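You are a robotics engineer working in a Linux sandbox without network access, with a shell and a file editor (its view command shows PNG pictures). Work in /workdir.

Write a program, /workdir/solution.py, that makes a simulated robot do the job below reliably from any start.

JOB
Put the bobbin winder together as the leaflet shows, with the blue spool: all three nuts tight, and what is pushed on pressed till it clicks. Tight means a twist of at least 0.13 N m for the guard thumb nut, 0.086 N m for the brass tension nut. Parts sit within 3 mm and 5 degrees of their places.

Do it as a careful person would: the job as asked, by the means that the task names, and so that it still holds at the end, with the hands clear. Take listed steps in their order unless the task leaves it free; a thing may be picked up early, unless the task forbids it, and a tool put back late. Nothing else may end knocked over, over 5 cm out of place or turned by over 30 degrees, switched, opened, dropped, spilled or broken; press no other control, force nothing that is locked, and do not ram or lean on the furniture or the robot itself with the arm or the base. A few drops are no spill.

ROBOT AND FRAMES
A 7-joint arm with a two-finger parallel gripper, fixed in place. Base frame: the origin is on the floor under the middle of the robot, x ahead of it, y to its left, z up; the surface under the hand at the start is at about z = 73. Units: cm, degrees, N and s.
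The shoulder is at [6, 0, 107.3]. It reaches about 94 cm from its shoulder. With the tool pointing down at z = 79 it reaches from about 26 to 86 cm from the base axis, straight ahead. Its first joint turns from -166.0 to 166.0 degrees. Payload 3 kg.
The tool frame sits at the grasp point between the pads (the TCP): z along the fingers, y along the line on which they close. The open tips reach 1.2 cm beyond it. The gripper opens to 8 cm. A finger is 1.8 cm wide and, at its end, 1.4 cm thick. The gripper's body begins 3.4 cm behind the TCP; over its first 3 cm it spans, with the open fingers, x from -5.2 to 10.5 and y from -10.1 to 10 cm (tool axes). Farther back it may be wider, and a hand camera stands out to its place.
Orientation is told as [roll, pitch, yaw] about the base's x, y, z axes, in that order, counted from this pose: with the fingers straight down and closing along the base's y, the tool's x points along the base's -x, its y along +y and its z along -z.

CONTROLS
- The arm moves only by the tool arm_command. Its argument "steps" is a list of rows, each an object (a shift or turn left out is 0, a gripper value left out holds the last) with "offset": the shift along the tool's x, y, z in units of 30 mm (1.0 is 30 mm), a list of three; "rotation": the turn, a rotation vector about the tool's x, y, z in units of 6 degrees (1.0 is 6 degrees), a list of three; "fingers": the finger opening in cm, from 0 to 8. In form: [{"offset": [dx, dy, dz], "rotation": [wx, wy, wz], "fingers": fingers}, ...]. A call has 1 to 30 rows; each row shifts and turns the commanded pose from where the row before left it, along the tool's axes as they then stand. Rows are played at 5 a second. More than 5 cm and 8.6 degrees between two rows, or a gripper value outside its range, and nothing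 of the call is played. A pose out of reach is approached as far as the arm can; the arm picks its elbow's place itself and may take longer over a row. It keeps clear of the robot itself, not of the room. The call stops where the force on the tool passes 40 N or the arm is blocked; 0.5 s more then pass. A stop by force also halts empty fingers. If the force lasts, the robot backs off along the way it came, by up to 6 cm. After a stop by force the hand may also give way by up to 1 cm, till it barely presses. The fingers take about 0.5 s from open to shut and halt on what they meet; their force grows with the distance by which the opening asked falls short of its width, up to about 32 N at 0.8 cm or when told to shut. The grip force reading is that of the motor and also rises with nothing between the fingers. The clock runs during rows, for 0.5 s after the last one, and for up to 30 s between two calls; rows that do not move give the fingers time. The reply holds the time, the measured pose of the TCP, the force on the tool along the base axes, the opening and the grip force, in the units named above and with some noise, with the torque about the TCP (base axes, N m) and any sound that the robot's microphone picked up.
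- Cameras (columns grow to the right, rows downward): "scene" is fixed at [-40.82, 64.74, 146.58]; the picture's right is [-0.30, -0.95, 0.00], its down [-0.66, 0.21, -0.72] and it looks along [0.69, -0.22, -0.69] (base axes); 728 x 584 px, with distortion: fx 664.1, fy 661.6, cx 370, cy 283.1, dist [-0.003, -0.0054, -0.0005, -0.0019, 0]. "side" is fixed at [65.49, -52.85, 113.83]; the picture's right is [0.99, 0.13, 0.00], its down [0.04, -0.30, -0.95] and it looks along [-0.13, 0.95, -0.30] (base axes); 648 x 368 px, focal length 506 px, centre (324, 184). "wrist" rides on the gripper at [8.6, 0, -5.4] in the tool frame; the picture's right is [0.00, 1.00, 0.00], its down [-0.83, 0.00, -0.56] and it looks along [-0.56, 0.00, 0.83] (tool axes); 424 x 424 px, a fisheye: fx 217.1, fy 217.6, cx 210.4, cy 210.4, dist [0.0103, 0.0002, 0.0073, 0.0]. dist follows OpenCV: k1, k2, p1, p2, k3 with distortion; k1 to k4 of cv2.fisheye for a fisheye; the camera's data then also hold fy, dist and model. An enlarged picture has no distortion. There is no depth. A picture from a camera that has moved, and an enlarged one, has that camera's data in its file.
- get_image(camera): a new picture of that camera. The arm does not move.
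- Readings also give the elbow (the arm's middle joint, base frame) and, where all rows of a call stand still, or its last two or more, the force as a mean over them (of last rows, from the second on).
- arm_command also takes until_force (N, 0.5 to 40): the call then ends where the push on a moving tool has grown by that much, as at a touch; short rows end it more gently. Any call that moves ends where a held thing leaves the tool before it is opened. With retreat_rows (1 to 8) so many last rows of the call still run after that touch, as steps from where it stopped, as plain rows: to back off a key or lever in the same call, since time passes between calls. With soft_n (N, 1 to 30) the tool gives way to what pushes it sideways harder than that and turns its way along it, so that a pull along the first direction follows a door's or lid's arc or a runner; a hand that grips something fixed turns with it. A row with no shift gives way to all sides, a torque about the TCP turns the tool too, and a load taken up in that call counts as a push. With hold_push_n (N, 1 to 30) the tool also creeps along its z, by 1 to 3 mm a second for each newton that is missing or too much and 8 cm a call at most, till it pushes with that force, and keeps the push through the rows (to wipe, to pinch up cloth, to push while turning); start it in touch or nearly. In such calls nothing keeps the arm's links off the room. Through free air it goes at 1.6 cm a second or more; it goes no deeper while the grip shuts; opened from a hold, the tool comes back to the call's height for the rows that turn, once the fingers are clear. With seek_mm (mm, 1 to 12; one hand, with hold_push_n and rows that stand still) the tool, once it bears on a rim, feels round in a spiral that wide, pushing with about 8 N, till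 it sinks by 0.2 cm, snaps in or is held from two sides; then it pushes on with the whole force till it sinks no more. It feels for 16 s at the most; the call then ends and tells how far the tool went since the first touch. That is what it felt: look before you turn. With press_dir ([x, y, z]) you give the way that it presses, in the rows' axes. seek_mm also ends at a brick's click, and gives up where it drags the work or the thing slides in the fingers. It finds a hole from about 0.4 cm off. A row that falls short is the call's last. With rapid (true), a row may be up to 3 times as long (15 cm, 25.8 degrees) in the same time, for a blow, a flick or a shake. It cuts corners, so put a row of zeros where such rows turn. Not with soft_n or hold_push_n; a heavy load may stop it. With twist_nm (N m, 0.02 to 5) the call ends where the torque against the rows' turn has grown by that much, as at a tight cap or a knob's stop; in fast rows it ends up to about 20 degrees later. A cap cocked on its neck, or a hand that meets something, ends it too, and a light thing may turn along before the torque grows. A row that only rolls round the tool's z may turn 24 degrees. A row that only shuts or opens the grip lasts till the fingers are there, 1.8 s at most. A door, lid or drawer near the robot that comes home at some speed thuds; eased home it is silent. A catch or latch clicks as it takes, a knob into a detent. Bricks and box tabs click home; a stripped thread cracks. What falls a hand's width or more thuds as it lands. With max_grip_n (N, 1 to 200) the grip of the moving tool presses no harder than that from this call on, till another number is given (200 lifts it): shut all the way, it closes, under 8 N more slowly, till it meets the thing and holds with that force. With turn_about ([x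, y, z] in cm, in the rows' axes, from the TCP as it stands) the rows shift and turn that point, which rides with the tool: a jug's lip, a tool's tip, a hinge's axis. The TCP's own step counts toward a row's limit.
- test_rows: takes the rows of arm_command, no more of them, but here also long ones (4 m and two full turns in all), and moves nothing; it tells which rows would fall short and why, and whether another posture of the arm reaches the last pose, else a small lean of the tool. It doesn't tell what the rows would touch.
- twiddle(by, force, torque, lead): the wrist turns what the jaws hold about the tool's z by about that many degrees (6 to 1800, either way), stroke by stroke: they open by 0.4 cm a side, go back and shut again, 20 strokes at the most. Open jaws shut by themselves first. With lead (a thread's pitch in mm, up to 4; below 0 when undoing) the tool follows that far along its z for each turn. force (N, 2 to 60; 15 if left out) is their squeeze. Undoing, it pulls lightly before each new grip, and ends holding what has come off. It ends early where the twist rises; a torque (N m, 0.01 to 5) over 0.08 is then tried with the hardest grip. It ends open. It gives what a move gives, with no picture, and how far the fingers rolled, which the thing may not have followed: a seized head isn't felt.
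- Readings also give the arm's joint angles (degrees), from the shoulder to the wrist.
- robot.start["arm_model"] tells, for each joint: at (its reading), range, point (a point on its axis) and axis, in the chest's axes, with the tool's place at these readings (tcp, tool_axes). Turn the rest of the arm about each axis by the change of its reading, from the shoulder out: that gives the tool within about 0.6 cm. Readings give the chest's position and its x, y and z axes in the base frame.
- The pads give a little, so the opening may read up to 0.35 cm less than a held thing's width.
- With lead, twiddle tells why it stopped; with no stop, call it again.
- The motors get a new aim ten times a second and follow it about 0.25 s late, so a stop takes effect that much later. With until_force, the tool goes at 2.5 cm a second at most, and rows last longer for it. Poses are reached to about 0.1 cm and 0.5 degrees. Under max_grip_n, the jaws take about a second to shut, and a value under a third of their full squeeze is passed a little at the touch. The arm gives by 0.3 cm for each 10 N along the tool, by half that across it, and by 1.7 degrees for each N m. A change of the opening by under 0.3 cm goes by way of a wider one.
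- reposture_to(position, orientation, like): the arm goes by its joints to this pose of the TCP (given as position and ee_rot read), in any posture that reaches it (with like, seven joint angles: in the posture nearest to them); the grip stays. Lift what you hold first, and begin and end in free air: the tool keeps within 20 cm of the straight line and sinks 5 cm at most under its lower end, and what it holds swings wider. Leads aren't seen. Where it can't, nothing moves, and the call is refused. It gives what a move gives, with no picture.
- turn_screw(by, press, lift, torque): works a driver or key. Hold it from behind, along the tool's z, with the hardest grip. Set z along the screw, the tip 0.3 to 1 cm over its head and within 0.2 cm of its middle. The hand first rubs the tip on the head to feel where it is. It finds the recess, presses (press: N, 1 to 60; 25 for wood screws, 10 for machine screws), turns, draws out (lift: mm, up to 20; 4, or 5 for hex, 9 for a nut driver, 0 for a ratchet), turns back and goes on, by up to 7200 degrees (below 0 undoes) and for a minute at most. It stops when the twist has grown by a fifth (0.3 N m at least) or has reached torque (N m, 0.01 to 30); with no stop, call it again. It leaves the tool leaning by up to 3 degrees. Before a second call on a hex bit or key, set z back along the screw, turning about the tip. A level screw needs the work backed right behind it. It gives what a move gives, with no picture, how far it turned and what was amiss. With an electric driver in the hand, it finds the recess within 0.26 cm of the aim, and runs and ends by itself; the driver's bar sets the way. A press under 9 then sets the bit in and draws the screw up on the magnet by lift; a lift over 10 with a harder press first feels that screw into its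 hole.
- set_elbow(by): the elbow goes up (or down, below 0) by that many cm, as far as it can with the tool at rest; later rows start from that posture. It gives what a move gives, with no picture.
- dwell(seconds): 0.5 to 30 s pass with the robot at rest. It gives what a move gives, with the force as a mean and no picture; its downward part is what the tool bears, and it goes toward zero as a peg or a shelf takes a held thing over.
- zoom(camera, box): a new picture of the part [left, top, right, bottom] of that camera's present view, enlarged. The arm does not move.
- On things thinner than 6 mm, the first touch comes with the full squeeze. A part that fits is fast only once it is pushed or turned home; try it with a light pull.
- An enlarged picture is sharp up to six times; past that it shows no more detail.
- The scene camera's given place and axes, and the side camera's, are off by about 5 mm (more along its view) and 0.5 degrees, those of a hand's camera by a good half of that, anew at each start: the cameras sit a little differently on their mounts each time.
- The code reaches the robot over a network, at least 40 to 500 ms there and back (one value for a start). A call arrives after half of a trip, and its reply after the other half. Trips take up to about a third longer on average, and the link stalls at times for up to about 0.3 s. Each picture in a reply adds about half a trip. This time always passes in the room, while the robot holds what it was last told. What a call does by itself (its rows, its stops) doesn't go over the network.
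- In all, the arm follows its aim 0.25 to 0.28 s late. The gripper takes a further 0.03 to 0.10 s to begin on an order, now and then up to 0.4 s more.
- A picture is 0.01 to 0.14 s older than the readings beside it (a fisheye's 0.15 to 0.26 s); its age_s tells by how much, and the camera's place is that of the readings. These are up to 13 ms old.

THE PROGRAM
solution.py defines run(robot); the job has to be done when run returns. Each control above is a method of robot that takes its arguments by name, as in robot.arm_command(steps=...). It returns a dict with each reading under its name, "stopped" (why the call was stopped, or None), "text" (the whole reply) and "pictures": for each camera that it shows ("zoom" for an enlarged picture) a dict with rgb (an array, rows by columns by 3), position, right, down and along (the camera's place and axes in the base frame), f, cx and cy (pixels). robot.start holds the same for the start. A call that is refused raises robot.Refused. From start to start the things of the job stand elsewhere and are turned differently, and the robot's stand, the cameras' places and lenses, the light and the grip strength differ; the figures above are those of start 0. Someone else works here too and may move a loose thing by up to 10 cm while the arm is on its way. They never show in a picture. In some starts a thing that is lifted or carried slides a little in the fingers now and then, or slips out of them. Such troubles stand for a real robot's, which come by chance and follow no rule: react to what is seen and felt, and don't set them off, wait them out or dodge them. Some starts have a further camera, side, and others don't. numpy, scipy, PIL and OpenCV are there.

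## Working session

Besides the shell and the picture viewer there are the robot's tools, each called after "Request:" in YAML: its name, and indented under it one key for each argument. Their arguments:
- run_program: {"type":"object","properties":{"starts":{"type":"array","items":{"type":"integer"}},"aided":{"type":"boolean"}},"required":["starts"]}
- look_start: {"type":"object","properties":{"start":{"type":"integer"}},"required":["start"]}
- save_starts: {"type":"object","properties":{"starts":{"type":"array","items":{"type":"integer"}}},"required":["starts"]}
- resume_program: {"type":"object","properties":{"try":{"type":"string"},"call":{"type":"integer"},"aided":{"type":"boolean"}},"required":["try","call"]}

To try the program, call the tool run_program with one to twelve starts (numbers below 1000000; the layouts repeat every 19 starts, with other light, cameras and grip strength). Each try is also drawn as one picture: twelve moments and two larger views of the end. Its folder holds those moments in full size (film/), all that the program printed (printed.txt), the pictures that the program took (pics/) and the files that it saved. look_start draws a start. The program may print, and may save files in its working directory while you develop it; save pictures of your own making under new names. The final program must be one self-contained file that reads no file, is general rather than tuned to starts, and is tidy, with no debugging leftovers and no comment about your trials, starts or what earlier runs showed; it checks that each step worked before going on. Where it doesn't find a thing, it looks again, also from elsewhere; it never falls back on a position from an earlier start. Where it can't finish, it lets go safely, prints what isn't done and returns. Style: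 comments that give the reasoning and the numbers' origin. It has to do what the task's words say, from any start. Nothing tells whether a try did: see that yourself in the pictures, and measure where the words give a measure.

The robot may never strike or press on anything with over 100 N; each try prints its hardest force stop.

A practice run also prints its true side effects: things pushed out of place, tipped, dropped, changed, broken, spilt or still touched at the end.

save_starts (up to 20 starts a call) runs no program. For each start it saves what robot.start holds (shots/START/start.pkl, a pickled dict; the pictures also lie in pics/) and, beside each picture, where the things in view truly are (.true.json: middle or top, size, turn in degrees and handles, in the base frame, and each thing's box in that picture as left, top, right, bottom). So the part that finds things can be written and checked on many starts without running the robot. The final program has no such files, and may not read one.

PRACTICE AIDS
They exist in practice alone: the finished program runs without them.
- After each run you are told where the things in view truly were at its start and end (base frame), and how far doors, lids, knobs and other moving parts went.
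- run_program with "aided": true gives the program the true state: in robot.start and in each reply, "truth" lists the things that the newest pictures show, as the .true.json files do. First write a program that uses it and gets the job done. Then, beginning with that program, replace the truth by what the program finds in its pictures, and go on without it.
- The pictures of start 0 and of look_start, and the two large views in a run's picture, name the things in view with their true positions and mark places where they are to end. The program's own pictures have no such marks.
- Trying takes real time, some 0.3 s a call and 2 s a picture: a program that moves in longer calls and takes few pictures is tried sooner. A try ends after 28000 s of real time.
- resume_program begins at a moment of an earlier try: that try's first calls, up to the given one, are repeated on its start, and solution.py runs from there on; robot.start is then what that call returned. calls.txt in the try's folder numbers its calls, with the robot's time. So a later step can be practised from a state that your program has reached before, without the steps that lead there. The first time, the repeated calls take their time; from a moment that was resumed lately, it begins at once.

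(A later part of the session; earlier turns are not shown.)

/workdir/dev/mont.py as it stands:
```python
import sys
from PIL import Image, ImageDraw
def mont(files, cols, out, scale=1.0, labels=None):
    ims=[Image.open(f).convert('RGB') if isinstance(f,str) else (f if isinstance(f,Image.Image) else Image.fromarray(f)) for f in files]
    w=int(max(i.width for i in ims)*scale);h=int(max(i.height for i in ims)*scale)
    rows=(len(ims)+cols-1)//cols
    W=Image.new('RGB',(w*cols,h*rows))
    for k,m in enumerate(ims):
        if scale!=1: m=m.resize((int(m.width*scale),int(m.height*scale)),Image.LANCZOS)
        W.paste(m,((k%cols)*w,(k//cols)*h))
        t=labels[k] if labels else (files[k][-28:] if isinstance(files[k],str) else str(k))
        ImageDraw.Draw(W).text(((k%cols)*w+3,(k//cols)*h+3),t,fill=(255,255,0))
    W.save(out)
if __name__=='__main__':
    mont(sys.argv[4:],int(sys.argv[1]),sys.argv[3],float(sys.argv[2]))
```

```bash
cd /workdir && ls -la . src dev runs | head -120 && cat dev/build.sh && cat src/a_geometry.py src/b_shapes.py
```

```text
.:
total 72
drwxr-xr-x  9 agent agent  4096 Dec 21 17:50 .
drwxr-xr-x 22 root  root   4096 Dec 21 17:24 ..
drwxr-xr-x  2 agent agent  4096 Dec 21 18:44 __pycache__
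drwxr-xr-x  2 agent agent  4096 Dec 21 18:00 dev
drwxr-xr-x  2 agent agent  4096 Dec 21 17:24 pics
drwxr-xr-x 27 agent agent  4096 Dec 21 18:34 runs
drwxr-xr-x 21 agent agent  4096 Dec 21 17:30 shots
-rw-r--r--  1 agent agent 36429 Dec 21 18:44 solution.py
drwxr-xr-x  2 agent agent  4096 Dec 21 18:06 src
drwxr-xr-x  3 agent agent  4096 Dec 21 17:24 start0

dev:
total 36
drwxr-xr-x 2 agent agent 4096 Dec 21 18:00 .
drwxr-xr-x 9 agent agent 4096 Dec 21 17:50 ..
-rw-r--r-- 1 agent agent 2800 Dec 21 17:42 base0.py
-rwxr-xr-x 1 agent agent  148 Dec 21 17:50 build.sh
-rw-r--r-- 1 agent agent 2221 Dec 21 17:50 hooks.py
-rw-r--r-- 1 agent agent 1729 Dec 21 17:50 lib.py
-rw-r--r-- 1 agent agent  835 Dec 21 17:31 mont.py
-rw-r--r-- 1 agent agent 3801 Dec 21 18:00 parts_fit.py
-rw-r--r-- 1 agent agent 1876 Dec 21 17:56 pfit.py

runs:
total 108
drwxr-xr-x 27 agent agent 4096 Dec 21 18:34 .
drwxr-xr-x  9 agent agent 4096 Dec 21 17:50 ..
drwxr-xr-x  4 agent agent 4096 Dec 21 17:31 002_start0
drwxr-xr-x  4 agent agent 4096 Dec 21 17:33 003_start0
drwxr-xr-x  4 agent agent 4096 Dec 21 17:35 004_start12
drwxr-xr-x  4 agent agent 4096 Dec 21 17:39 005_start0
drwxr-xr-x  4 agent agent 4096 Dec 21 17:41 006_start0
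drwxr-xr-x  4 agent agent 4096 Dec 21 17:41 006_start12
drwxr-xr-x  4 agent agent 4096 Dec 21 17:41 006_start16
drwxr-xr-x  4 agent agent 4096 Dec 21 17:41 006_start2
drwxr-xr-x  4 agent agent 4096 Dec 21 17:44 007_start0
drwxr-xr-x  4 agent agent 4096 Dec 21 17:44 007_start16
drwxr-xr-x  4 agent agent 4096 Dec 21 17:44 007_start2
drwxr-xr-x  5 agent agent 4096 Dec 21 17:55 008_start12
drwxr-xr-x  5 agent agent 4096 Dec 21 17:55 008_start31
drwxr-xr-x  5 agent agent 4096 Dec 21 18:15 009_start12
drwxr-xr-x  5 agent agent 4096 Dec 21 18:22 010_start12
drwxr-xr-x  5 agent agent 4096 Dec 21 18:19 010_start3
drwxr-xr-x  5 agent agent 4096 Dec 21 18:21 010_start31
drwxr-xr-x  5 agent agent 4096 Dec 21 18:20 010_start50
drwxr-xr-x  5 agent agent 4096 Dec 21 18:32 011_start12
drwxr-xr-x  5 agent agent 4096 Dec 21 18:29 011_start3
drwxr-xr-x  5 agent agent 4096 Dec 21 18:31 011_start31
drwxr-xr-x  4 agent agent 4096 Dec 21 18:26 011_start50
drwxr-xr-x  5 agent agent 4096 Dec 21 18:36 012_start12
drwxr-xr-x  5 agent agent 4096 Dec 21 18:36 012_start31
drwxr-xr-x  5 agent agent 4096 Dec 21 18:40 012_start69

src:
total 52
drwxr-xr-x 2 agent agent  4096 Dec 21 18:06 .
drwxr-xr-x 9 agent agent  4096 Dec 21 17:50 ..
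-rw-r--r-- 1 agent agent  3132 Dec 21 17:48 a_geometry.py
-rw-r--r-- 1 agent agent  6803 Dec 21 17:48 b_shapes.py
-rw-r--r-- 1 agent agent 10295 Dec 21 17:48 c_vision.py
-rw-r--r-- 1 agent agent  5607 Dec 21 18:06 d_things.py
-rw-r--r-- 1 agent agent  5187 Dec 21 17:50 e_arm.py
-rw-r--r-- 1 agent agent  2677 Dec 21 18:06 f_room.py
#!/bin/bash
# usage: build.sh [extra files...]
cd /workdir; cat src/*.py "$@" > solution.py; python3 -m py_compile solution.py && wc -l solution.py
import itertools

import cv2
import numpy as np
from scipy.spatial.transform import Rotation

cv2.setNumThreads(1)

# ----------------------------------------------------------------------------------------------
# Geometry. Lengths are in cm and angles in degrees throughout.
# ----------------------------------------------------------------------------------------------

X, Y, Z = np.eye(3)
SHOULDER = np.array([6.0, 0.0, 107.3])
TOOL_DOWN = np.diag([-1.0, 1.0, -1.0])      # the tool's axes at roll = pitch = yaw = 0


def norm(v):
    return float(np.linalg.norm(v))


def unit(v):
    return np.asarray(v, float) / max(norm(v), 1e-12)


def flat(v):
    return np.asarray(v, float) * (1, 1, 0)


def heading(angle):
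    return np.array([np.cos(np.radians(angle)), np.sin(np.radians(angle)), 0.0])


def bearing(v):
    return float(np.degrees(np.arctan2(v[1], v[0])))


def wrap(angle, middle=0.0, period=360.0):
    return (angle - middle + period / 2) % period - period / 2 + middle


def angle_between(a, b):
    return float(np.degrees(np.arccos(np.clip(unit(a) @ unit(b), -1, 1))))


def cross(a, b):
    """np.cross along the last axis, without its overhead."""
    return a[..., [1, 2, 0]] * b[..., [2, 0, 1]] - a[..., [2, 0, 1]] * b[..., [1, 2, 0]]


def turn(vector):
    """The rotation matrix of a rotation vector."""
    return cv2.Rodrigues(np.radians(np.asarray(vector, float)))[0]


def turn_vector(matrix):
    return Rotation.from_matrix(matrix).as_rotvec(degrees=True)


def swing(a, b):
    """The shortest rotation that takes direction a to direction b."""
    axis = cross(unit(a), unit(b))
    if norm(axis) < 1e-9:
        axis = cross(unit(a), X if abs(unit(a)[0]) < 0.9 else Y)
    return turn(unit(axis) * angle_between(a, b))


def azimuth(point):
    """The direction in which a point lies from the shoulder."""
    return bearing(point - SHOULDER)


def radius(point):
    return norm(flat(point - SHOULDER))


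class Pose:
    """A place p and axes R; pose * pose chains two frames and pose(points) carries points out."""

    def __init__(self, p=(0, 0, 0), R=np.eye(3)):
        self.p, self.R = np.array(p, float), np.array(R, float)

    def __call__(self, points):
        return np.asarray(points, float) @ self.R.T + self.p

    def __mul__(self, other):
        return Pose(self(other.p), self.R @ other.R)

    def local(self, points):
        return (np.asarray(points, float) - self.p) @ self.R

    def inverse(self):
        return Pose(-self.p @ self.R, self.R.T)

    def shifted(self, by):
        return Pose(self.p + by, self.R)

    def turned(self, vector, about=None):
        """This pose turned by a rotation vector (outer axes) about a point, by default its own."""
        about, R = self.p if about is None else about, turn(vector)
        return Pose(about + R @ (self.p - about), R @ self.R)

    @property
    def axis(self):
        return self.R[:, 2]

    @property
    def tilt(self):
        return angle_between(self.axis, Z)

    @property
    def yaw(self):
        return bearing(self.R[:, 0])


def standing(p, yaw=0.0):
    return Pose(p, turn(Z * yaw))


class Shape:
    """A thing's form in its own frame, z up: round pieces, boxes and the holes in their faces.

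    pieces: (x, y, bottom, top, radius at the bottom, radius at the top)
    boxes:  (x, y, bottom, top, half length, half width)
    holes:  (x, y, z, radius, +1 in an upper face or -1 in a lower one)
    wires:  (points, tangents) of further lines that show in a picture
    """

    def __init__(self, pieces=(), boxes=(), holes=(), wires=(), spacing=0.16):
        self.pieces = np.array(pieces, float).reshape(-1, 6)
        self.boxes = np.array(boxes, float).reshape(-1, 6)
        self.holes = np.array(holes, float).reshape(-1, 5)
        solids = np.vstack([self.pieces, self.boxes])
        self.bottom, self.top = solids[:, 2].min(), solids[:, 3].max()
        self.radius = max([np.hypot(x, y) + max(a, b) for x, y, _, _, a, b in self.pieces]
                          + [np.hypot(abs(x) + a, abs(y) + b) for x, y, _, _, a, b in self.boxes])
        self.middle = Z * (self.bottom + self.top) / 2
        self.size = float(np.hypot(self.radius, (self.top - self.bottom) / 2))

        rims = {(x, y, z, r) for x, y, z0, z1, r0, r1 in self.pieces for z, r in ((z0, r0), (z1, r1))}
        lines = [(*circle(*rim, spacing), 0) for rim in sorted(rims)]
        lines += [(*circle(x, y, z, r, spacing / 2), side) for x, y, z, r, side in self.holes]
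        lines += [(*box_edges(*box, 3 * spacing), 0) for box in self.boxes]
        lines += [(points, tangents, 0) for points, tangents in wires]
        self.points = np.vstack([line[0] for line in lines])
        self.tangents = np.vstack([line[1] for line in lines])
        self.sides = np.concatenate([np.full(len(line[0]), line[2]) for line in lines])

        # The flanks' outlines depend on the eye, so only their heights and radii are laid out here.
        flanks = []
        for x, y, z0, z1, r0, r1 in self.pieces:
            count = int((z1 - z0) / spacing)
            flanks += [(x, y, z0 + s * (z1 - z0), r0 + s * (r1 - r0), (r1 - r0) / (z1 - z0), side)
                       for s in (np.arange(count) + 0.5) / max(count, 1) for side in (-1, 1)]
        self.flanks = np.array(flanks).reshape(-1, 6)

    def edges(self, eye):
        """Points and tangents of the lines that an eye (in this frame) sees."""
        x, y, z, r, slope, side = self.flanks.T
        dx, dy = eye[0] - x, eye[1] - y
        grazing = (r + slope * (eye[2] - z)) / np.maximum(np.hypot(dx, dy), 1e-6)
        a = np.arctan2(dy, dx) + side * np.arccos(np.clip(grazing, -1, 1))
        outline = np.stack([x + r * np.cos(a), y + r * np.sin(a), z], 1)
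        along = np.stack([slope * np.cos(a), slope * np.sin(a), np.ones_like(a)], 1)
        keep = np.abs(grazing) < 1
        facing = self.sides * (eye[2] - self.points[:, 2]) >= 0
        points = np.vstack([self.points[facing], outline[keep]])
        tangents = np.vstack([self.tangents[facing], along[keep]])
        seen = ~self.hides(points, eye)
        return points[seen], tangents[seen]

    def hides(self, points, eye, grow=-0.012):
        """Which points this shape hides from the eye; shrunk a little, it spares its own surface."""
        ray = eye - points
        ray = np.where(np.abs(ray) < 1e-9, 1e-9, ray)
        hidden = np.zeros(len(points), bool)

        def slab(k, low, high):
            a, b = (low - points[:, k:k + 1]) / ray[:, k:k + 1], (high - points[:, k:k + 1]) / ray[:, k:k + 1]
            return np.minimum(a, b), np.maximum(a, b)

        if len(self.pieces):
            x, y, z0, z1, r0, r1 = self.pieces.T
            enter, leave = slab(2, z0 - grow / 4, z1 + grow / 4)
            enter, leave = np.maximum(enter, 0), np.minimum(leave, 1)
            dx, dy, u, v = points[:, :1] - x, points[:, 1:2] - y, ray[:, :1], ray[:, 1:2]
            t = np.clip(-(dx * u + dy * v) / (u * u + v * v), enter, leave)
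            r = r0 + (r1 - r0) * np.clip((points[:, 2:] + t * ray[:, 2:] - z0) / (z1 - z0), 0, 1)
            hidden |= ((enter < leave) & (np.hypot(dx + t * u, dy + t * v) < r + grow)).any(1)
        if len(self.boxes):
            x, y, z0, z1, a, b = self.boxes.T
            spans = [slab(0, x - a - grow, x + a + grow), slab(1, y - b - grow, y + b + grow),
                     slab(2, z0 - grow, z1 + grow)]
            enter = np.maximum(np.max([s[0] for s in spans], 0), 0)
            hidden |= (enter < np.minimum(np.min([s[1] for s in spans], 0), 1)).any(1)
        return hidden

    def distance(self, points):
        """How far points (in this frame) are outside the shape; below 0 inside it."""
        px, py, pz = (points[..., k, None] for k in range(3))
        nearest = np.full(points.shape[:-1], np.inf)
        if len(self.pieces):
            x, y, z0, z1, r0, r1 = self.pieces.T
            out = [np.hypot(px - x, py - y) - np.maximum(r0, r1), np.maximum(z0 - pz, pz - z1)]
            nearest = np.minimum(nearest, corner_distance(out).min(-1))
        if len(self.boxes):
            x, y, z0, z1, a, b = self.boxes.T
            out = [np.abs(px - x) - a, np.abs(py - y) - b, np.maximum(z0 - pz, pz - z1)]
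            nearest = np.minimum(nearest, corner_distance(out).min(-1))
        return nearest

    def lowest(self, pose):
        """The height of the shape's lowest point at a pose."""
        return float(pose(self.points)[:, 2].min())


def corner_distance(outside):
    """The distance from a solid, given how far a point is outside each of its square faces."""
    worst = np.maximum.reduce(outside)
    return np.where(worst > 0, np.sqrt(sum(np.maximum(d, 0) ** 2 for d in outside)), worst)


def circle(x, y, z, r, spacing):
    a = np.linspace(0, 2 * np.pi, max(10, int(2 * np.pi * r / spacing)), endpoint=False)
    return (np.stack([x + r * np.cos(a), y + r * np.sin(a), np.full_like(a, z)], 1),
            np.stack([-np.sin(a), np.cos(a), np.zeros_like(a)], 1))


def box_edges(x, y, z0, z1, a, b, spacing):
    middle, half = np.array([x, y, (z0 + z1) / 2]), np.array([a, b, (z1 - z0) / 2])
    points, tangents = [], []
    for k, s, t in itertools.product(range(3), (-1, 1), (-1, 1)):
        count = max(1, int(2 * half[k] / spacing))
        edge = np.tile(np.roll([0.0, s, t], k), (count, 1))
        edge[:, k] = (2 * np.arange(count) + 1) / count - 1
        points.append(middle + edge * half)
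        tangents.append(np.tile(np.eye(3)[k], (count, 1)))
    return np.vstack(points), np.vstack(tangents)


def lathe(*steps, at=(0.0, 0.0), start=0.0):
    """Round pieces stacked on each other; a step is (top, radius) or (top, radius, top radius)."""
    tops = [start] + [step[0] for step in steps]
    return [(*at, bottom, step[0], step[1], step[-1]) for bottom, step in zip(tops, steps)]


def bore(r, bottom, top):
    return [(0, 0, top, r, 1), (0, 0, bottom, r, -1)]
```

```bash
cd /workdir && cat src/c_vision.py src/d_things.py
```

```text
# ----------------------------------------------------------------------------------------------
# Fitting shapes to the edges in the wrist camera's pictures.
# ----------------------------------------------------------------------------------------------

class Lens:
    """The wrist camera on its mount. `error` is how it truly sits, relative to its given place."""

    def __init__(self, picture, tool):
        self.data = {key: picture[key] for key in ('f', 'fy', 'cx', 'cy', 'dist')}
        self.side = picture['rgb'].shape[0]
        self.given = tool.inverse() * camera_pose(picture)
        self.error = Pose()

    @property
    def mount(self):
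        return self.given * self.error

    def box(self, point, half):
        """The zoom box that shows `half` cm round a point given in the camera's frame."""
        rim = (point[:2] + half * np.array([(-1, 0), (0, -1), (1, 0), (0, 1)])) / max(point[2], 1.0)
        c = self.data
        matrix = np.array([[c['f'], 0, c['cx']], [0, c['fy'], c['cy']], [0, 0, 1]])
        uv = cv2.fisheye.distortPoints(rim[None], matrix, np.asarray(c['dist'], float))[0]
        low = np.clip(np.round([uv[0, 0], uv[1, 1]]), 0, self.side - 24)
        high = np.clip(np.round([uv[2, 0], uv[3, 1]]), low + 24, self.side)
        return [int(v) for v in (*low, *high)]


def camera_pose(picture):
    axes = np.stack([picture['right'], picture['down'], picture['along']], 1)
    u, _, v = np.linalg.svd(axes)
    return Pose(picture['position'], u @ v)


class View:
    """An enlarged wrist picture, which has no distortion, and where it was taken from."""

    def __init__(self, picture, lens, gap):
        self.rgb, self.lens, self.gap = picture['rgb'], lens, gap
        self.f, self.centre = picture['f'], np.array([picture['cx'], picture['cy']]) - PIXEL_MIDDLE
        self.given = camera_pose(picture)
        self.tool = self.given * lens.given.inverse()
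        self.blockers = []          # (shape, pose) of what is known to stand in the way
        self._smooth = None

    @property
    def camera(self):
        return self.given * self.lens.error

    @property
    def smooth(self):
        if self._smooth is None:
            self._smooth = cv2.GaussianBlur(self.rgb.astype(np.float32), (0, 0), 0.7)
        return self._smooth

    def project(self, points):
        q = self.camera.local(points)
        return self.centre + self.f * q[..., :2] / np.maximum(q[..., 2:], 0.1)

    def rays(self, uv):
        q = (np.asarray(uv, float) - self.centre) / self.f
        return np.concatenate([q, np.ones_like(q[..., :1])], -1) @ self.camera.R.T

    def on_plane(self, uv, z):
        rays, eye = self.rays(uv), self.camera.p
        return eye + rays * (z - eye[2]) / np.minimum(rays[..., 2:], -1e-3)

    def scale(self, point):
        """Pixels to the cm at a point."""
        return self.f / max(self.camera.local(point)[2], 0.1)

    def inside(self, uv, margin=2):
        return ((uv >= margin) & (uv <= np.array(self.rgb.shape[1::-1]) - 1 - margin)).all(-1)

    def blocked(self, points, skip=None):
        """Which points the fingers, or a known thing other than `skip`, hide."""
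        eye = self.camera.p
        hidden = finger_shape(self.gap).hides(self.tool.local(points), self.tool.local(eye), 0.03)
        for shape, pose in self.blockers:
            if shape is not skip:
                hidden |= shape.hides(pose.local(points), pose.local(eye), -0.03)
        return hidden

    def colours(self, uv):
        uv = np.asarray(uv, np.float32).reshape(len(uv), -1, 2)
        return cv2.remap(self.smooth, uv, None, cv2.INTER_LINEAR, borderMode=cv2.BORDER_REPLICATE)

    def outline(self, shape, pose):
        """The shape's visible edge points: in space, in the picture, and their normals there."""
        points, tangents = shape.edges(pose.local(self.camera.p))
        points, tangents = pose(points), tangents @ pose.R.T
        uv = self.project(points)
        along = self.project(points + 0.01 * tangents) - uv
        length = np.linalg.norm(along, axis=1)
        # A line that points at the camera has no direction in the picture.
        keep = self.inside(uv) & (length > 0.002 * self.scale(pose.p))
        keep[keep] = ~self.blocked(points[keep], shape)
        normals = along[keep][:, ::-1] * (1, -1) / length[keep, None]
        return points[keep], uv[keep], normals

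    def edge_offsets(self, uv, normals, reach):
        """For each point, the offset along its normal to the likeliest edge, and that edge's
        strength from 0 to 1."""
        steps = np.arange(-int(np.ceil(reach)) - 2, int(np.ceil(reach)) + 3)
        line = uv[:, None] + steps[:, None] * normals[:, None]
        aside = 1.5 * normals[:, None, ::-1] * (1, -1)
        profile = (self.colours(line - aside) + self.colours(line) + self.colours(line + aside)) / 3
        slope = (profile[:, 2:] - profile[:, :-2]) / 2 / (profile.mean(1, keepdims=True) + DARK)
        contrast = np.linalg.norm(slope @ CONTRAST.T, axis=2)
        before, here, after = contrast[:, :-2], contrast[:, 1:-1], contrast[:, 2:]
        strength = here ** 2 / (here ** 2 + FAINT ** 2) * ((here >= before) & (here > after))
        liking = np.sqrt(here) * strength * np.exp(-0.5 * (steps[2:-2] / reach) ** 2 * 2)
        rows, best = np.arange(len(uv)), liking.argmax(1)
        a, b, c = before[rows, best], here[rows, best], after[rows, best]
        return steps[2:-2][best] + np.clip((a - c) / (2 * (a - 2 * b + c) - 1e-9), -0.5, 0.5), strength[rows, best]


PIXEL_MIDDLE = 0.0
DARK = 10.0         # grey levels added before dividing by brightness, so that grain in the dark isn't an edge
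FAINT = 0.015       # the relative change per pixel of an edge that counts half; wood grain stays below it
# Brightness and two colour differences; colour counts double because shadows hardly change it.
CONTRAST = np.array([[0.33, 0.34, 0.33], [1.4, -1.4, 0.0], [0.0, -1.2, 1.2]], np.float32)


def edge_equations(view, shape, pose, reach):
    """One equation for each edge point: gradient . shift of the point = offset, with a weight."""
    points, uv, normals = view.outline(shape, pose)
    if not len(points):
        return np.zeros((0, 3)), np.zeros((0, 3)), np.zeros(0), np.zeros(0)
    offsets, strength = view.edge_offsets(uv, normals, reach)
    camera = view.camera
    q = camera.local(points)
    gradient = np.column_stack([normals, -(normals * q[:, :2]).sum(1) / q[:, 2]]) * view.f / q[:, 2:]
    return points, gradient @ camera.R.T, offsets, strength


def robust_step(jacobian, offsets, strength, scale, stiffness, pull):
    """Least squares that shrugs off stray edges; `stiffness` ties the step to `pull`."""
    step = np.zeros(jacobian.shape[1])
    for tolerance in (2 * scale, scale, scale):
        weight = strength / (1 + ((offsets - jacobian @ step) / tolerance) ** 2) ** 2
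        weighted = jacobian.T * weight / max(scale, 1.0) ** 2
        step = np.linalg.solve(weighted @ jacobian + np.diag(stiffness), weighted @ offsets + stiffness * pull)
    return step


FREE = (1.0, 1.0, 1.0, 20.0, 20.0, 20.0)        # how far a fit may go: shifts and turns, in base axes
UPRIGHT = (1.0, 1.0, 1.0, 1e-3, 1e-3, 20.0)
RESTING = (1.0, 1.0, 1e-4, 1e-3, 1e-3, 20.0)


def fit(views, shape, pose, freedom=FREE, reach=0.2):
    """The pose near the given one at which the shape's edges lie on the pictures' edges."""
    start, stiffness = pose, 1 / np.square(freedom)
    pixels = reach * max(view.scale(pose.p) for view in views)
    for width in [*np.geomspace(max(pixels, 2.5), 2.5, 5), 2.0]:
        parts = [edge_equations(view, shape, pose, width) for view in views]
        points, gradient, offsets, strength = (np.concatenate(part) for part in zip(*parts))
        middle = pose(shape.middle)
        jacobian = np.hstack([gradient, np.radians(cross(points - middle, gradient))])
        pull = np.concatenate([start(shape.middle) - middle, turn_vector(start.R @ pose.R.T)])
        step = robust_step(jacobian, offsets, strength, width / 3, stiffness, pull)
        pose = pose.turned(step[3:], middle).shifted(step[:3])
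    return pose


def agreement(views, shape, pose):
    """The share of the shape's edges that the pictures bear out, and how many were in sight."""
    parts = [edge_equations(view, shape, pose, 2.0)[2:] for view in views]
    offsets, strength = (np.concatenate(part) for part in zip(*parts))
    return float((strength * np.exp(-0.5 * (offsets / 1.2) ** 2)).sum() / max(len(offsets), 1)), len(offsets)


def calibrate(views, shape, pose, reaches):
    """Fits an upright shape and the camera's error on its mount together. The views have to differ
    in the hand's turn and lean, since only that tells the one from the other."""
    lens = views[0].lens
    stiffness = 1 / np.square([2, 2, 2, 1e-3, 1e-3, 20, 0.3, 0.3, 0.3, 0.4, 0.4, 0.4])
    for reach in reaches:
        rows = []
        for view in views:
            width = max(reach * view.scale(pose.p), 2.0)
            points, gradient, offsets, strength = edge_equations(view, shape, pose, width)
            camera = view.camera
            jacobian = np.hstack([gradient, np.radians(cross(points - pose.p, gradient)), -gradient @ camera.R,
                                  -np.radians(cross(points - camera.p, gradient)) @ camera.R])
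            rows.append((jacobian * 2 / width, offsets * 2 / width, strength))
        pull = np.concatenate([np.zeros(6), -lens.error.p, -turn_vector(lens.error.R)])
        step = robust_step(*(np.concatenate(part) for part in zip(*rows)), 0.7, stiffness, pull)
        pose = pose.turned(step[3:6]).shifted(step[:3])
        lens.error = lens.error * Pose(step[6:9], turn(step[9:]))
    return pose


def finger_shape(gap, known={}):
    """The two fingers at an opening, in the tool's frame."""
    gap = round(gap, 2)
    if gap not in known:
        # The task's 1.8 cm by 1.4 cm at the end; the thicker part behind it as the side camera shows it.
        steps = [(0.0, 1.45, -0.95, 0.95, 0.9), (1.1, 2.1, -1.7, -0.95, 0.95), (1.3, 2.65, -3.8, -1.7, 1.05)]
        known[gap] = Shape(boxes=[(0, side * (gap + a + b) / 2, z0, z1, half, (b - a) / 2)
                                  for a, b, z0, z1, half in steps for side in (-1, 1)], spacing=1.0)
    return known[gap]


# ----------------------------------------------------------------------------------------------
# The things. Their sizes were measured by fitting these shapes to enlarged wrist pictures.
# ----------------------------------------------------------------------------------------------

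TABLE, BOARD = 73.0, 73.8           # heights of the table's top and of the two boards on it
BODY_HEIGHT = 4.2

# Places on the body, from the middle of its top; x runs to the right as the leaflet's view from above has it.
SPOOL_BOSS, POST_BOSS, TENSION_STUD = (-8.5, 3.0), (0.5, -4.5), (-6.0, -4.2)
PULLEY_PIN, WHEEL_PIN, KNOB_PIN = (2.5, 3.0), (6.07, 3.0), (7.5, -4.2)
GUARD_STUDS = (0.0, 3.0), (10.2, 3.0)


def stud(top):
    return (top - 0.1, 0.3), (top, 0.3, 0.2)


def pin(top):
    return (top - 0.25, 0.3), (top, 0.3, 0.12)


def eye(z, r):
    points, tangents = circle(0, 0, 0, r, 0.12)
    return points[:, [0, 2, 1]] + Z * z, tangents[:, [0, 2, 1]]


FITTINGS = dict(
    pieces=(lathe((1.3, 0.9), at=SPOOL_BOSS) + lathe((1.3, 0.9), at=POST_BOSS)
            + lathe(*stud(3.0), at=GUARD_STUDS[0]) + lathe(*stud(3.0), at=GUARD_STUDS[1])
            + lathe((0.2, 0.465), *pin(1.33), at=PULLEY_PIN) + lathe((0.2, 0.57), *pin(1.77), at=WHEEL_PIN)
            + lathe((0.2, 0.59), *pin(1.33), at=KNOB_PIN) + lathe((0.78, 0.9), *stud(4.0), at=TENSION_STUD)),
    holes=[(*SPOOL_BOSS, 1.3, 0.445, 1), (*POST_BOSS, 1.3, 0.445, 1)])
BODY = Shape(**FITTINGS, boxes=[(0, 0, -BODY_HEIGHT, 0, 12.5, 7.0)])
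# The case's edges are rounded, so exact fits go by the fittings alone.
BODY_TOP = Shape(**FITTINGS, spacing=0.12)

PULLEY = Shape(lathe((1.2, 1.0)), holes=bore(0.33, 0, 1.2))
WHEEL = Shape(lathe((1.0, 2.45), (2.6, 0.7), *pin(3.9)), holes=[(0, 0, 1.0, 2.1, 1)])
GUARD = Shape(boxes=[(0, 0, 0, 1.9, 6.3, 2.9)],
              holes=[(-5.1, 0, 1.9, 0.365, 1), (5.1, 0, 1.9, 0.365, 1), (0.97, 0, 1.9, 0.83, 1)])
THUMB_NUT = Shape(lathe((0.3, 0.7), (1.3, 1.1)), holes=bore(0.335, 0, 1.3))
POST = Shape(lathe((0.25, 0.12, 0.3), (1.25, 0.3), (3.5, 0.6)), wires=[eye(4.15, 0.57), eye(4.15, 0.41)])
KNOB = Shape(lathe((1.75, 1.38, 1.3)))
BOBBIN = Shape(lathe((0.1, 1.25), (1.0, 0.46), (1.1, 1.25)), holes=bore(0.32, 0, 1.1))
DISC = Shape(lathe((0.28, 1.3), start=0.12), holes=bore(0.36, 0, 0.4))
SPRING = Shape(lathe((1.4, 0.74)), holes=bore(0.35, 0, 1.4))
BRASS_NUT = Shape(lathe((0.3, 0.7), (1.3, 1.3)), holes=bore(0.335, 0, 1.3))
SPOOL_PIN = Shape(lathe((0.25, 0.12, 0.3), (1.2, 0.3), (2.2, 0.89), *pin(9.2)))
FELT = Shape(lathe((0.4, 2.0)), holes=bore(0.38, 0, 0.4))
SPOOL = Shape(lathe((0.17, 1.7), (5.03, 1.62), (5.2, 1.7)), holes=bore(0.36, 0, 5.2))
CAP = Shape(lathe((0.3, 1.6), (1.6, 0.8)), holes=bore(0.33, 0, 1.6))
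SOCKET = Shape(lathe((1.4, 1.19)), holes=[(0, 0, 1.4, 0.355, 1)])


# The bench's frame is at the middle of the table's front edge, with x along that edge.
BOARDS = Shape(boxes=[(x, 19.0, 0, 0.8, 13.5, 14.5) for x in (-31.5, 31.5)], spacing=0.3)


class Kind:
    """A kind of part. The TCP grips it at height `grip` of its axis, where it is `width` across."""

    def __init__(self, name, shape, grip, width, symmetry=0):
        self.name, self.shape, self.grip, self.width, self.symmetry = name, shape, grip, width, symmetry


# Each grip leaves the fingertips, 1.2 cm beyond the TCP, about 0.25 cm short of what lies under them.
KINDS = {kind.name: kind for kind in (
    Kind('drive wheel', WHEEL, 2.45, 1.4), Kind('motor pulley', PULLEY, 1.45, 2.0),
    Kind('wheel guard', GUARD, 1.5, 5.8, symmetry=1), Kind('thumb nut', THUMB_NUT, 1.5, 2.25),
    Kind('guide post', POST, 2.75, 1.2, symmetry=2), Kind('speed knob', KNOB, 1.5, 2.76),
    Kind('bobbin', BOBBIN, 1.35, 2.5), Kind('tension disc', DISC, 0.9, 2.6),
    Kind('spring', SPRING, 1.45, 1.5), Kind('brass nut', BRASS_NUT, 1.5, 2.65),
    Kind('spool pin', SPOOL_PIN, 6.6, 0.6), Kind('felt pad', FELT, 0.9, 4.0),
    Kind('blue spool', SPOOL, 3.6, 3.4), Kind('spool cap', CAP, 1.7, 1.6),
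    Kind('green spool', SPOOL, 3.6, 3.4))}


class Step:
    """A part's place on the body. It meets its pin, stud or hole at height `entry` and ends at `z`."""

    def __init__(self, name, at, z, entry, clicks=False, torque=0.0, on=None):
        self.kind, self.seat, self.depth = KINDS[name], Pose((*at, z)), entry - z
        self.clicks, self.torque, self.on = clicks, torque, on


# The leaflet's steps in order. The heights are the sums of the sizes above.
STEPS = [
    Step('drive wheel', WHEEL_PIN, 0.2, 1.77, clicks=True),
    Step('motor pulley', PULLEY_PIN, 0.2, 1.33, clicks=True),
    Step('wheel guard', (5.1, 3.0), 0.0, 4.1),
    Step('thumb nut', GUARD_STUDS[0], 1.9, 3.0, torque=0.13),
    Step('thumb nut', GUARD_STUDS[1], 1.9, 3.0, torque=0.13),
    Step('guide post', POST_BOSS, 0.05, 1.3, clicks=True),
    Step('speed knob', KNOB_PIN, 0.2, 1.33, clicks=True),
    Step('bobbin', WHEEL_PIN, 2.8, 4.1, clicks=True, on='drive wheel'),
    Step('tension disc', TENSION_STUD, 0.78, 4.0),
    Step('tension disc', TENSION_STUD, 1.18, 4.0),
    Step('spring', TENSION_STUD, 1.58, 4.0),
    Step('brass nut', TENSION_STUD, 2.98, 4.0, torque=0.086),
    Step('spool pin', SPOOL_BOSS, 0.1, 1.3, clicks=True),
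    Step('felt pad', SPOOL_BOSS, 2.3, 9.3, on='spool pin'),
    Step('blue spool', SPOOL_BOSS, 2.7, 9.3, on='spool pin'),
    Step('spool cap', SPOOL_BOSS, 7.9, 9.3, clicks=True, on='spool pin'),
]


class Thing:
    def __init__(self, kind, pose):
        self.kind, self.shape, self.pose, self.fitted = kind, kind.shape, pose, False

    @property
    def middle(self):
        return self.pose(self.shape.middle)
```

```bash
cd /workdir && cat src/e_arm.py src/f_room.py dev/hooks.py /tmp/run5.py dev/lib.py
```

```text
# ----------------------------------------------------------------------------------------------
# Moving the arm.
# ----------------------------------------------------------------------------------------------

ROW_SHIFT, ROW_TURN = 4.5, 8.0      # a little under the 5 cm and 8.6 degrees that a row may have
ROWS_A_CALL = 30
# Joint 7 ends at -209 and 119 degrees and reads about azimuth - yaw, so the hand's yaw counted
# from the arm's direction (its twist) can run from -119 to 209; this keeps clear of both ends.
TWIST_RANGE = (-105.0, 195.0)


class Stuck(Exception):
    """An attempt didn't work; the message says why."""


def hand_pose(p, yaw, lean=0.0):
    """The tool pointing down at a yaw; `lean` swings the fingers away from the camera's side."""
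    return Pose(p, turn(Z * yaw) @ TOOL_DOWN @ turn(-Y * lean))


def twist_and_tilt(tool):
    """A tool's orientation as its twist and the rotation vector of its tilt, both from the arm's direction."""
    R = turn(-Z * azimuth(tool.p)) @ tool.R
    tilt = swing(-Z, R[:, 2])
    return wrap(bearing(-(tilt.T @ R)[:, 0]), np.mean(TWIST_RANGE)), turn_vector(tilt)


def within_reach(tool):
    """A quick guess at whether the arm can hold a pose; test_rows has the last word."""
    twist, _ = twist_and_tilt(tool)
    # From robot.start['arm_model']: joint 7 is 21 cm behind the TCP and 8.8 cm from the wrist's
    # middle, which gets 72 cm from the shoulder with the elbow straight.
    back = tool.p - 21.0 * tool.axis - SHOULDER
    along = back @ tool.axis
    stretch = np.hypot(along, norm(back - along * tool.axis) - 8.8)
    return TWIST_RANGE[0] <= twist <= TWIST_RANGE[1] and 27.0 < stretch < STRETCH


STRETCH = 71.3


def straight(a, b, step=ROW_SHIFT, turn_step=ROW_TURN):
    """Poses along the straight way from a to b, without a."""
    w = turn_vector(b.R @ a.R.T)
    count = int(max(norm(b.p - a.p) / step, norm(w) / turn_step)) + 1
    return [Pose(a.p + s * (b.p - a.p), turn(s * w) @ a.R) for s in np.arange(1, count + 1) / count]


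def arc(a, b):
    """Poses from a to b round the robot, turning the hand the way that joint 7 allows."""
    ends = [np.array([azimuth(t.p), radius(t.p), t.p[2], twist, *tilt])
            for t in (a, b) for twist, tilt in [twist_and_tilt(t)]]
    ends[1][0] = wrap(ends[1][0], ends[0][0])

    def at(s):
        direction, r, z, twist, *tilt = ends[0] + s * (ends[1] - ends[0])
        return Pose(flat(SHOULDER) + r * heading(direction) + z * Z,
                    turn(Z * direction) @ turn(tilt) @ turn(Z * twist) @ TOOL_DOWN)

    probes = [at(s) for s in np.linspace(0, 1, 13)]
    longest = max(max(norm(v.p - u.p) / ROW_SHIFT, norm(turn_vector(v.R @ u.R.T)) / ROW_TURN)
                  for u, v in zip(probes, probes[1:]))
    count = int(12 * longest) + 1
    return [at(s) for s in np.arange(1, count + 1) / count]


def rows_along(start, poses):
    rows = []
    for before, after in zip([start, *poses], poses):
        rows.append({'offset': (before.local(after.p) / 3).tolist(),
                     'rotation': (turn_vector(before.R.T @ after.R) / 6).tolist()})
    return rows


def tool_pose(reading):
    return Pose(reading['position'],
                Rotation.from_euler('xyz', reading['ee_rot'], degrees=True).as_matrix() @ TOOL_DOWN)


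class Arm:
    """The robot's controls in terms of poses, with the newest readings."""

    def __init__(self, robot):
        self.robot, self.reading = robot, robot.start
        self.lens = Lens(robot.start['pictures']['wrist'], self.tool)
        self.opening = self.gap

    @property
    def tool(self):
        return tool_pose(self.reading)

    @property
    def gap(self):
        return self.reading['finger_gap']

    def call(self, control, **arguments):
        self.reading = getattr(self.robot, control)(**arguments)
        return self.reading

    def follow(self, poses, fingers=None, rest=0, **options):
        """Moves through the poses and stands still for `rest` rows. Returns why it stopped, or None."""
        rows = rows_along(self.tool, poses) + [{'offset': [0, 0, 0]} for _ in range(rest)]
        if fingers is not None:
            rows[0]['fingers'] = self.opening = float(np.clip(fingers, 0, 8))
        for first in range(0, len(rows), ROWS_A_CALL):
            if self.call('arm_command', steps=rows[first:first + ROWS_A_CALL], **options)['stopped']:
                break
        return self.reading['stopped']

    def line(self, goal, step=ROW_SHIFT, **options):
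        return self.follow(straight(self.tool, goal, step), **options)

    def look(self, point, half):
        """An enlarged wrist picture that shows `half` cm round a point."""
        box = self.lens.box((self.tool * self.lens.mount).local(point), half)
        return View(self.robot.zoom(camera='wrist', box=box)['pictures']['zoom'], self.lens, self.gap)

    def viewpoint(self, point, yaw, lean, distance, off_axis=0.0):
        """The tool's pose at which the camera sees a point `off_axis` degrees above its picture's middle."""
        camera = hand_pose((0, 0, 0), yaw, lean) * self.lens.mount
        return hand_pose(point - camera(distance * turn(X * off_axis) @ Z), yaw, lean)


# ----------------------------------------------------------------------------------------------
# What stands where, and whether the hand has room.
# ----------------------------------------------------------------------------------------------

def box_skin(xs, ys, zs, spacing):
    """Points on the faces of a box."""
    ticks = [np.linspace(a, b, int(np.ceil(abs(b - a) / spacing)) + 1) for a, b in (xs, ys, zs)]
    grid = np.stack(np.meshgrid(*ticks, indexing='ij'), -1)
    skin = np.ones(grid.shape[:3], bool)
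    skin[1:-1, 1:-1, 1:-1] = False
    return grid[skin]


def hand_skin():
    """Points on the hand behind the fingers, in the tool's frame, as the side camera shows it."""
    palm = box_skin((-1, 1), (-10.2, 10.2), (-10.8, -3.5), 0.7)
    palm[:, 0] *= np.interp(palm[:, 2], (-10.8, -3.5), (2.7, 1.9))
    corners = np.array([(9.6, -5.0), (10.9, -7.0), (8.8, -8.5), (7.5, -6.6), (9.6, -5.0), (8.8, -8.5), (2.7, -9.2)])
    camera = [(x, y, z) for a, b in zip(corners, corners[1:]) for x, z in np.linspace(a, b, 6) for y in (-1.4, 0, 1.4)]
    wrist = [circle(0, 0, z, 5.0, 1.5)[0] for z in np.arange(-11, -26, -2.0)]
    return np.vstack([palm, camera, box_skin((-5.2, -2.9), (-2, 2), (-8.3, -4.5), 0.9),
                      box_skin((-2.5, 2.5), (-8.8, 10.7), (-14.5, -10.8), 1.9), *wrist])


HAND = hand_skin()


def finger_skin(gap):
    return np.vstack([box_skin((x - a, x + a), (y - b, y + b), (z0, z1), 0.5)
                      for x, y, z0, z1, a, b in FINGER_BOXES(gap)])


def FINGER_BOXES(gap):
    return [(x, y, z0, 1.2 if z1 > 0 else z1, min(a, 0.9), b) for x, y, z0, z1, a, b in finger_shape(gap).boxes]


class Room:
    """What is known of the table and all that stands on it."""

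    def __init__(self):
        self.table = TABLE
        self.body = self.bench = self.leaflet = None
        self.things = []

    def solids(self, skip=()):
        fixed = [(BODY, self.body), (BOARDS, self.bench)]
        return ([(shape, pose) for shape, pose in fixed if pose is not None]
                + [(thing.shape, thing.pose) for thing in self.things if thing not in skip])

    def clearance(self, points, skip=(), enough=3.0):
        """How near points come to anything, up to `enough`."""
        nearest = min(enough, points[:, 2].min() - self.table)
        for shape, pose in self.solids(skip):
            local = pose.local(points)
            near = (local[:, 2] < shape.top + nearest) & (np.hypot(local[:, 0], local[:, 1]) < shape.radius + nearest)
            if near.any():
                nearest = min(nearest, shape.distance(local[near]).min())
            if nearest < 0:
                break
        return nearest




# ---- development hooks (not in the final program) ----
import pickle, time, os, sys
from PIL import Image
np.set_printoptions(precision=2, suppress=True, linewidth=200)
_T0 = time.time()
def log(*a):
    with open('log.txt', 'a') as f: f.write(' '.join(str(round(x, 2)) if isinstance(x, float) else str(x) for x in a) + '\n')
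_N = [0]
def _wrap_arm():
    call0, look0, init0 = Arm.call, Arm.look, Arm.__init__
    def init(self, robot):
        init0(self, robot)
        pickle.dump({k: v for k, v in robot.start.items() if k != 'pictures'} | {'pictures': {'wrist': robot.start['pictures'].get('wrist')}}, open('start.pkl', 'wb'))
    def call(self, control, **a):
        r = call0(self, control, **a)
        _N[0] += 1
        known = ('t', 'position', 'ee_rot', 'ft_force', 'wrist_torque', 'finger_gap', 'grip_force', 'joint angles', 'elbow', 'chest', 'joints allow')
        extra = [l for l in r['text'].split('\n') if not l.startswith(tuple(k + (':' if k not in ('chest', 'joints allow') else '') for k in known))]
        b = {k: (len(v) if k == 'steps' else (round(v, 2) if isinstance(v, float) else v)) for k, v in a.items()}
        f = [s['fingers'] for s in a.get('steps', []) if 'fingers' in s]
        log('   #%d t=%.0f' % (_N[0], r['t']), control.replace('arm_command', 'mv'), b, ('f=%.2f' % f[0]) if f else '', r['position'], r['ee_rot'], 'F', r['ft_force'], 'gap', r['finger_gap'], r['grip_force'], extra or '')
        return r
    def look(self, point, half):
        box = self.lens.box((self.tool * self.lens.mount).local(point), half)
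        r = self.robot.zoom(camera='wrist', box=box); p = r['pictures']['zoom']
        _N[0] += 1
        v = View(p, self.lens, self.gap); v.n = _N[0]
        os.makedirs('v', exist_ok=True)
        pickle.dump(dict(p, rgb=cv2.imencode('.png', p['rgb'])[1], gap=self.gap, point=np.array(point), half=half, truth=r.get('truth'), tag=TAG[0],
                         error=(self.lens.error.p, self.lens.error.R), given=(self.lens.given.p, self.lens.given.R)), open('v/%04d.pkl' % _N[0], 'wb'))
        log('   #%d look' % _N[0], TAG[0], np.array(point), half)
        return v
    Arm.call, Arm.look, Arm.__init__ = call, look, init
TAG = ['']
_wrap_arm()
def run(robot):
    arm=Arm(robot);c=camera_pose(robot.start['pictures']['scene'])
    az0=azimuth(c.p+c.axis*(TABLE-c.p[2])/c.axis[2]);TAG[0]='survey'
    azs=az0+np.arange(-63,64,18)
    if azimuth(arm.tool.p)>az0: azs=azs[::-1]
    arm.line(arm.tool.shifted(Z*max(0,106-arm.tool.p[2])))
    for az in azs:
        arm.follow(arc(arm.tool,hand_pose(flat(SHOULDER)+58*heading(az)+106*Z,az,-15)),rest=3,fingers=8)
        for r,half in ((49,15),(75,19)): arm.look(flat(SHOULDER)+r*heading(az)+TABLE*Z,half)
import glob,pickle,sys,os
for _f in sorted(glob.glob('/workdir/src/*.py')): exec(compile(open(_f).read(),_f,'exec'))
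sys.path.insert(0,'/workdir/dev')
from mont import mont
def tool_of(r): return Pose(r['position'],Rotation.from_euler('xyz',r['ee_rot'],degrees=True).as_matrix()@TOOL_DOWN)
def old_views(run,start):
    st=pickle.load(open(f'/workdir/shots/{start}/start.pkl','rb'))
    lens=Lens(st['pictures']['wrist'],tool_of(st))
    S=pickle.load(open(f'/workdir/runs/{run}/shots.pkl','rb'))
    return {s['name']:View(s,lens,8.0) for s in S if s['name']!='fish'},lens,S[0].get('truth')
def draw(view,items,k=2,crop=None):
    im=cv2.resize(view.rgb,None,fx=k,fy=k,interpolation=cv2.INTER_CUBIC)
    for shape,pose in items:
        _,uv,n=view.outline(shape,pose)
        for u in uv: cv2.circle(im,(int(round(((u[0]+.5)*k-.5)*4)),int(round(((u[1]+.5)*k-.5)*4))),3,(0,255,0),-1,cv2.LINE_AA,2)
    if crop is not None:
        c=(view.project(crop[0])*k).astype(int);h=int(crop[1]*view.scale(crop[0])*k)
        im=cv2.copyMakeBorder(im,h,h,h,h,cv2.BORDER_CONSTANT);c=np.clip(c,0,im.shape[0]-2*h-1)
        im=cv2.resize(im[c[1]:c[1]+2*h,c[0]:c[0]+2*h],(crop[2],crop[2]),interpolation=cv2.INTER_AREA)
    return im
np.set_printoptions(precision=3,suppress=True,linewidth=160)
def load_view(f,lens=None):
    d=pickle.load(open(f,'rb'));d['rgb']=cv2.imdecode(d['rgb'],1)
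    if lens is None:
        lens=Lens.__new__(Lens);lens.given=Pose(*d['given']);lens.error=Pose(*d['error'])
    v=View(d,lens,d['gap']);v.d=d;v.tag=d['tag'];v.n=int(os.path.basename(f)[:4]);return v
def load_run(run):
    fs=sorted(glob.glob(f'/workdir/runs/{run}/v/*.pkl'));lens=load_view(fs[-1]).lens
    return [load_view(f,lens) for f in fs],lens
```

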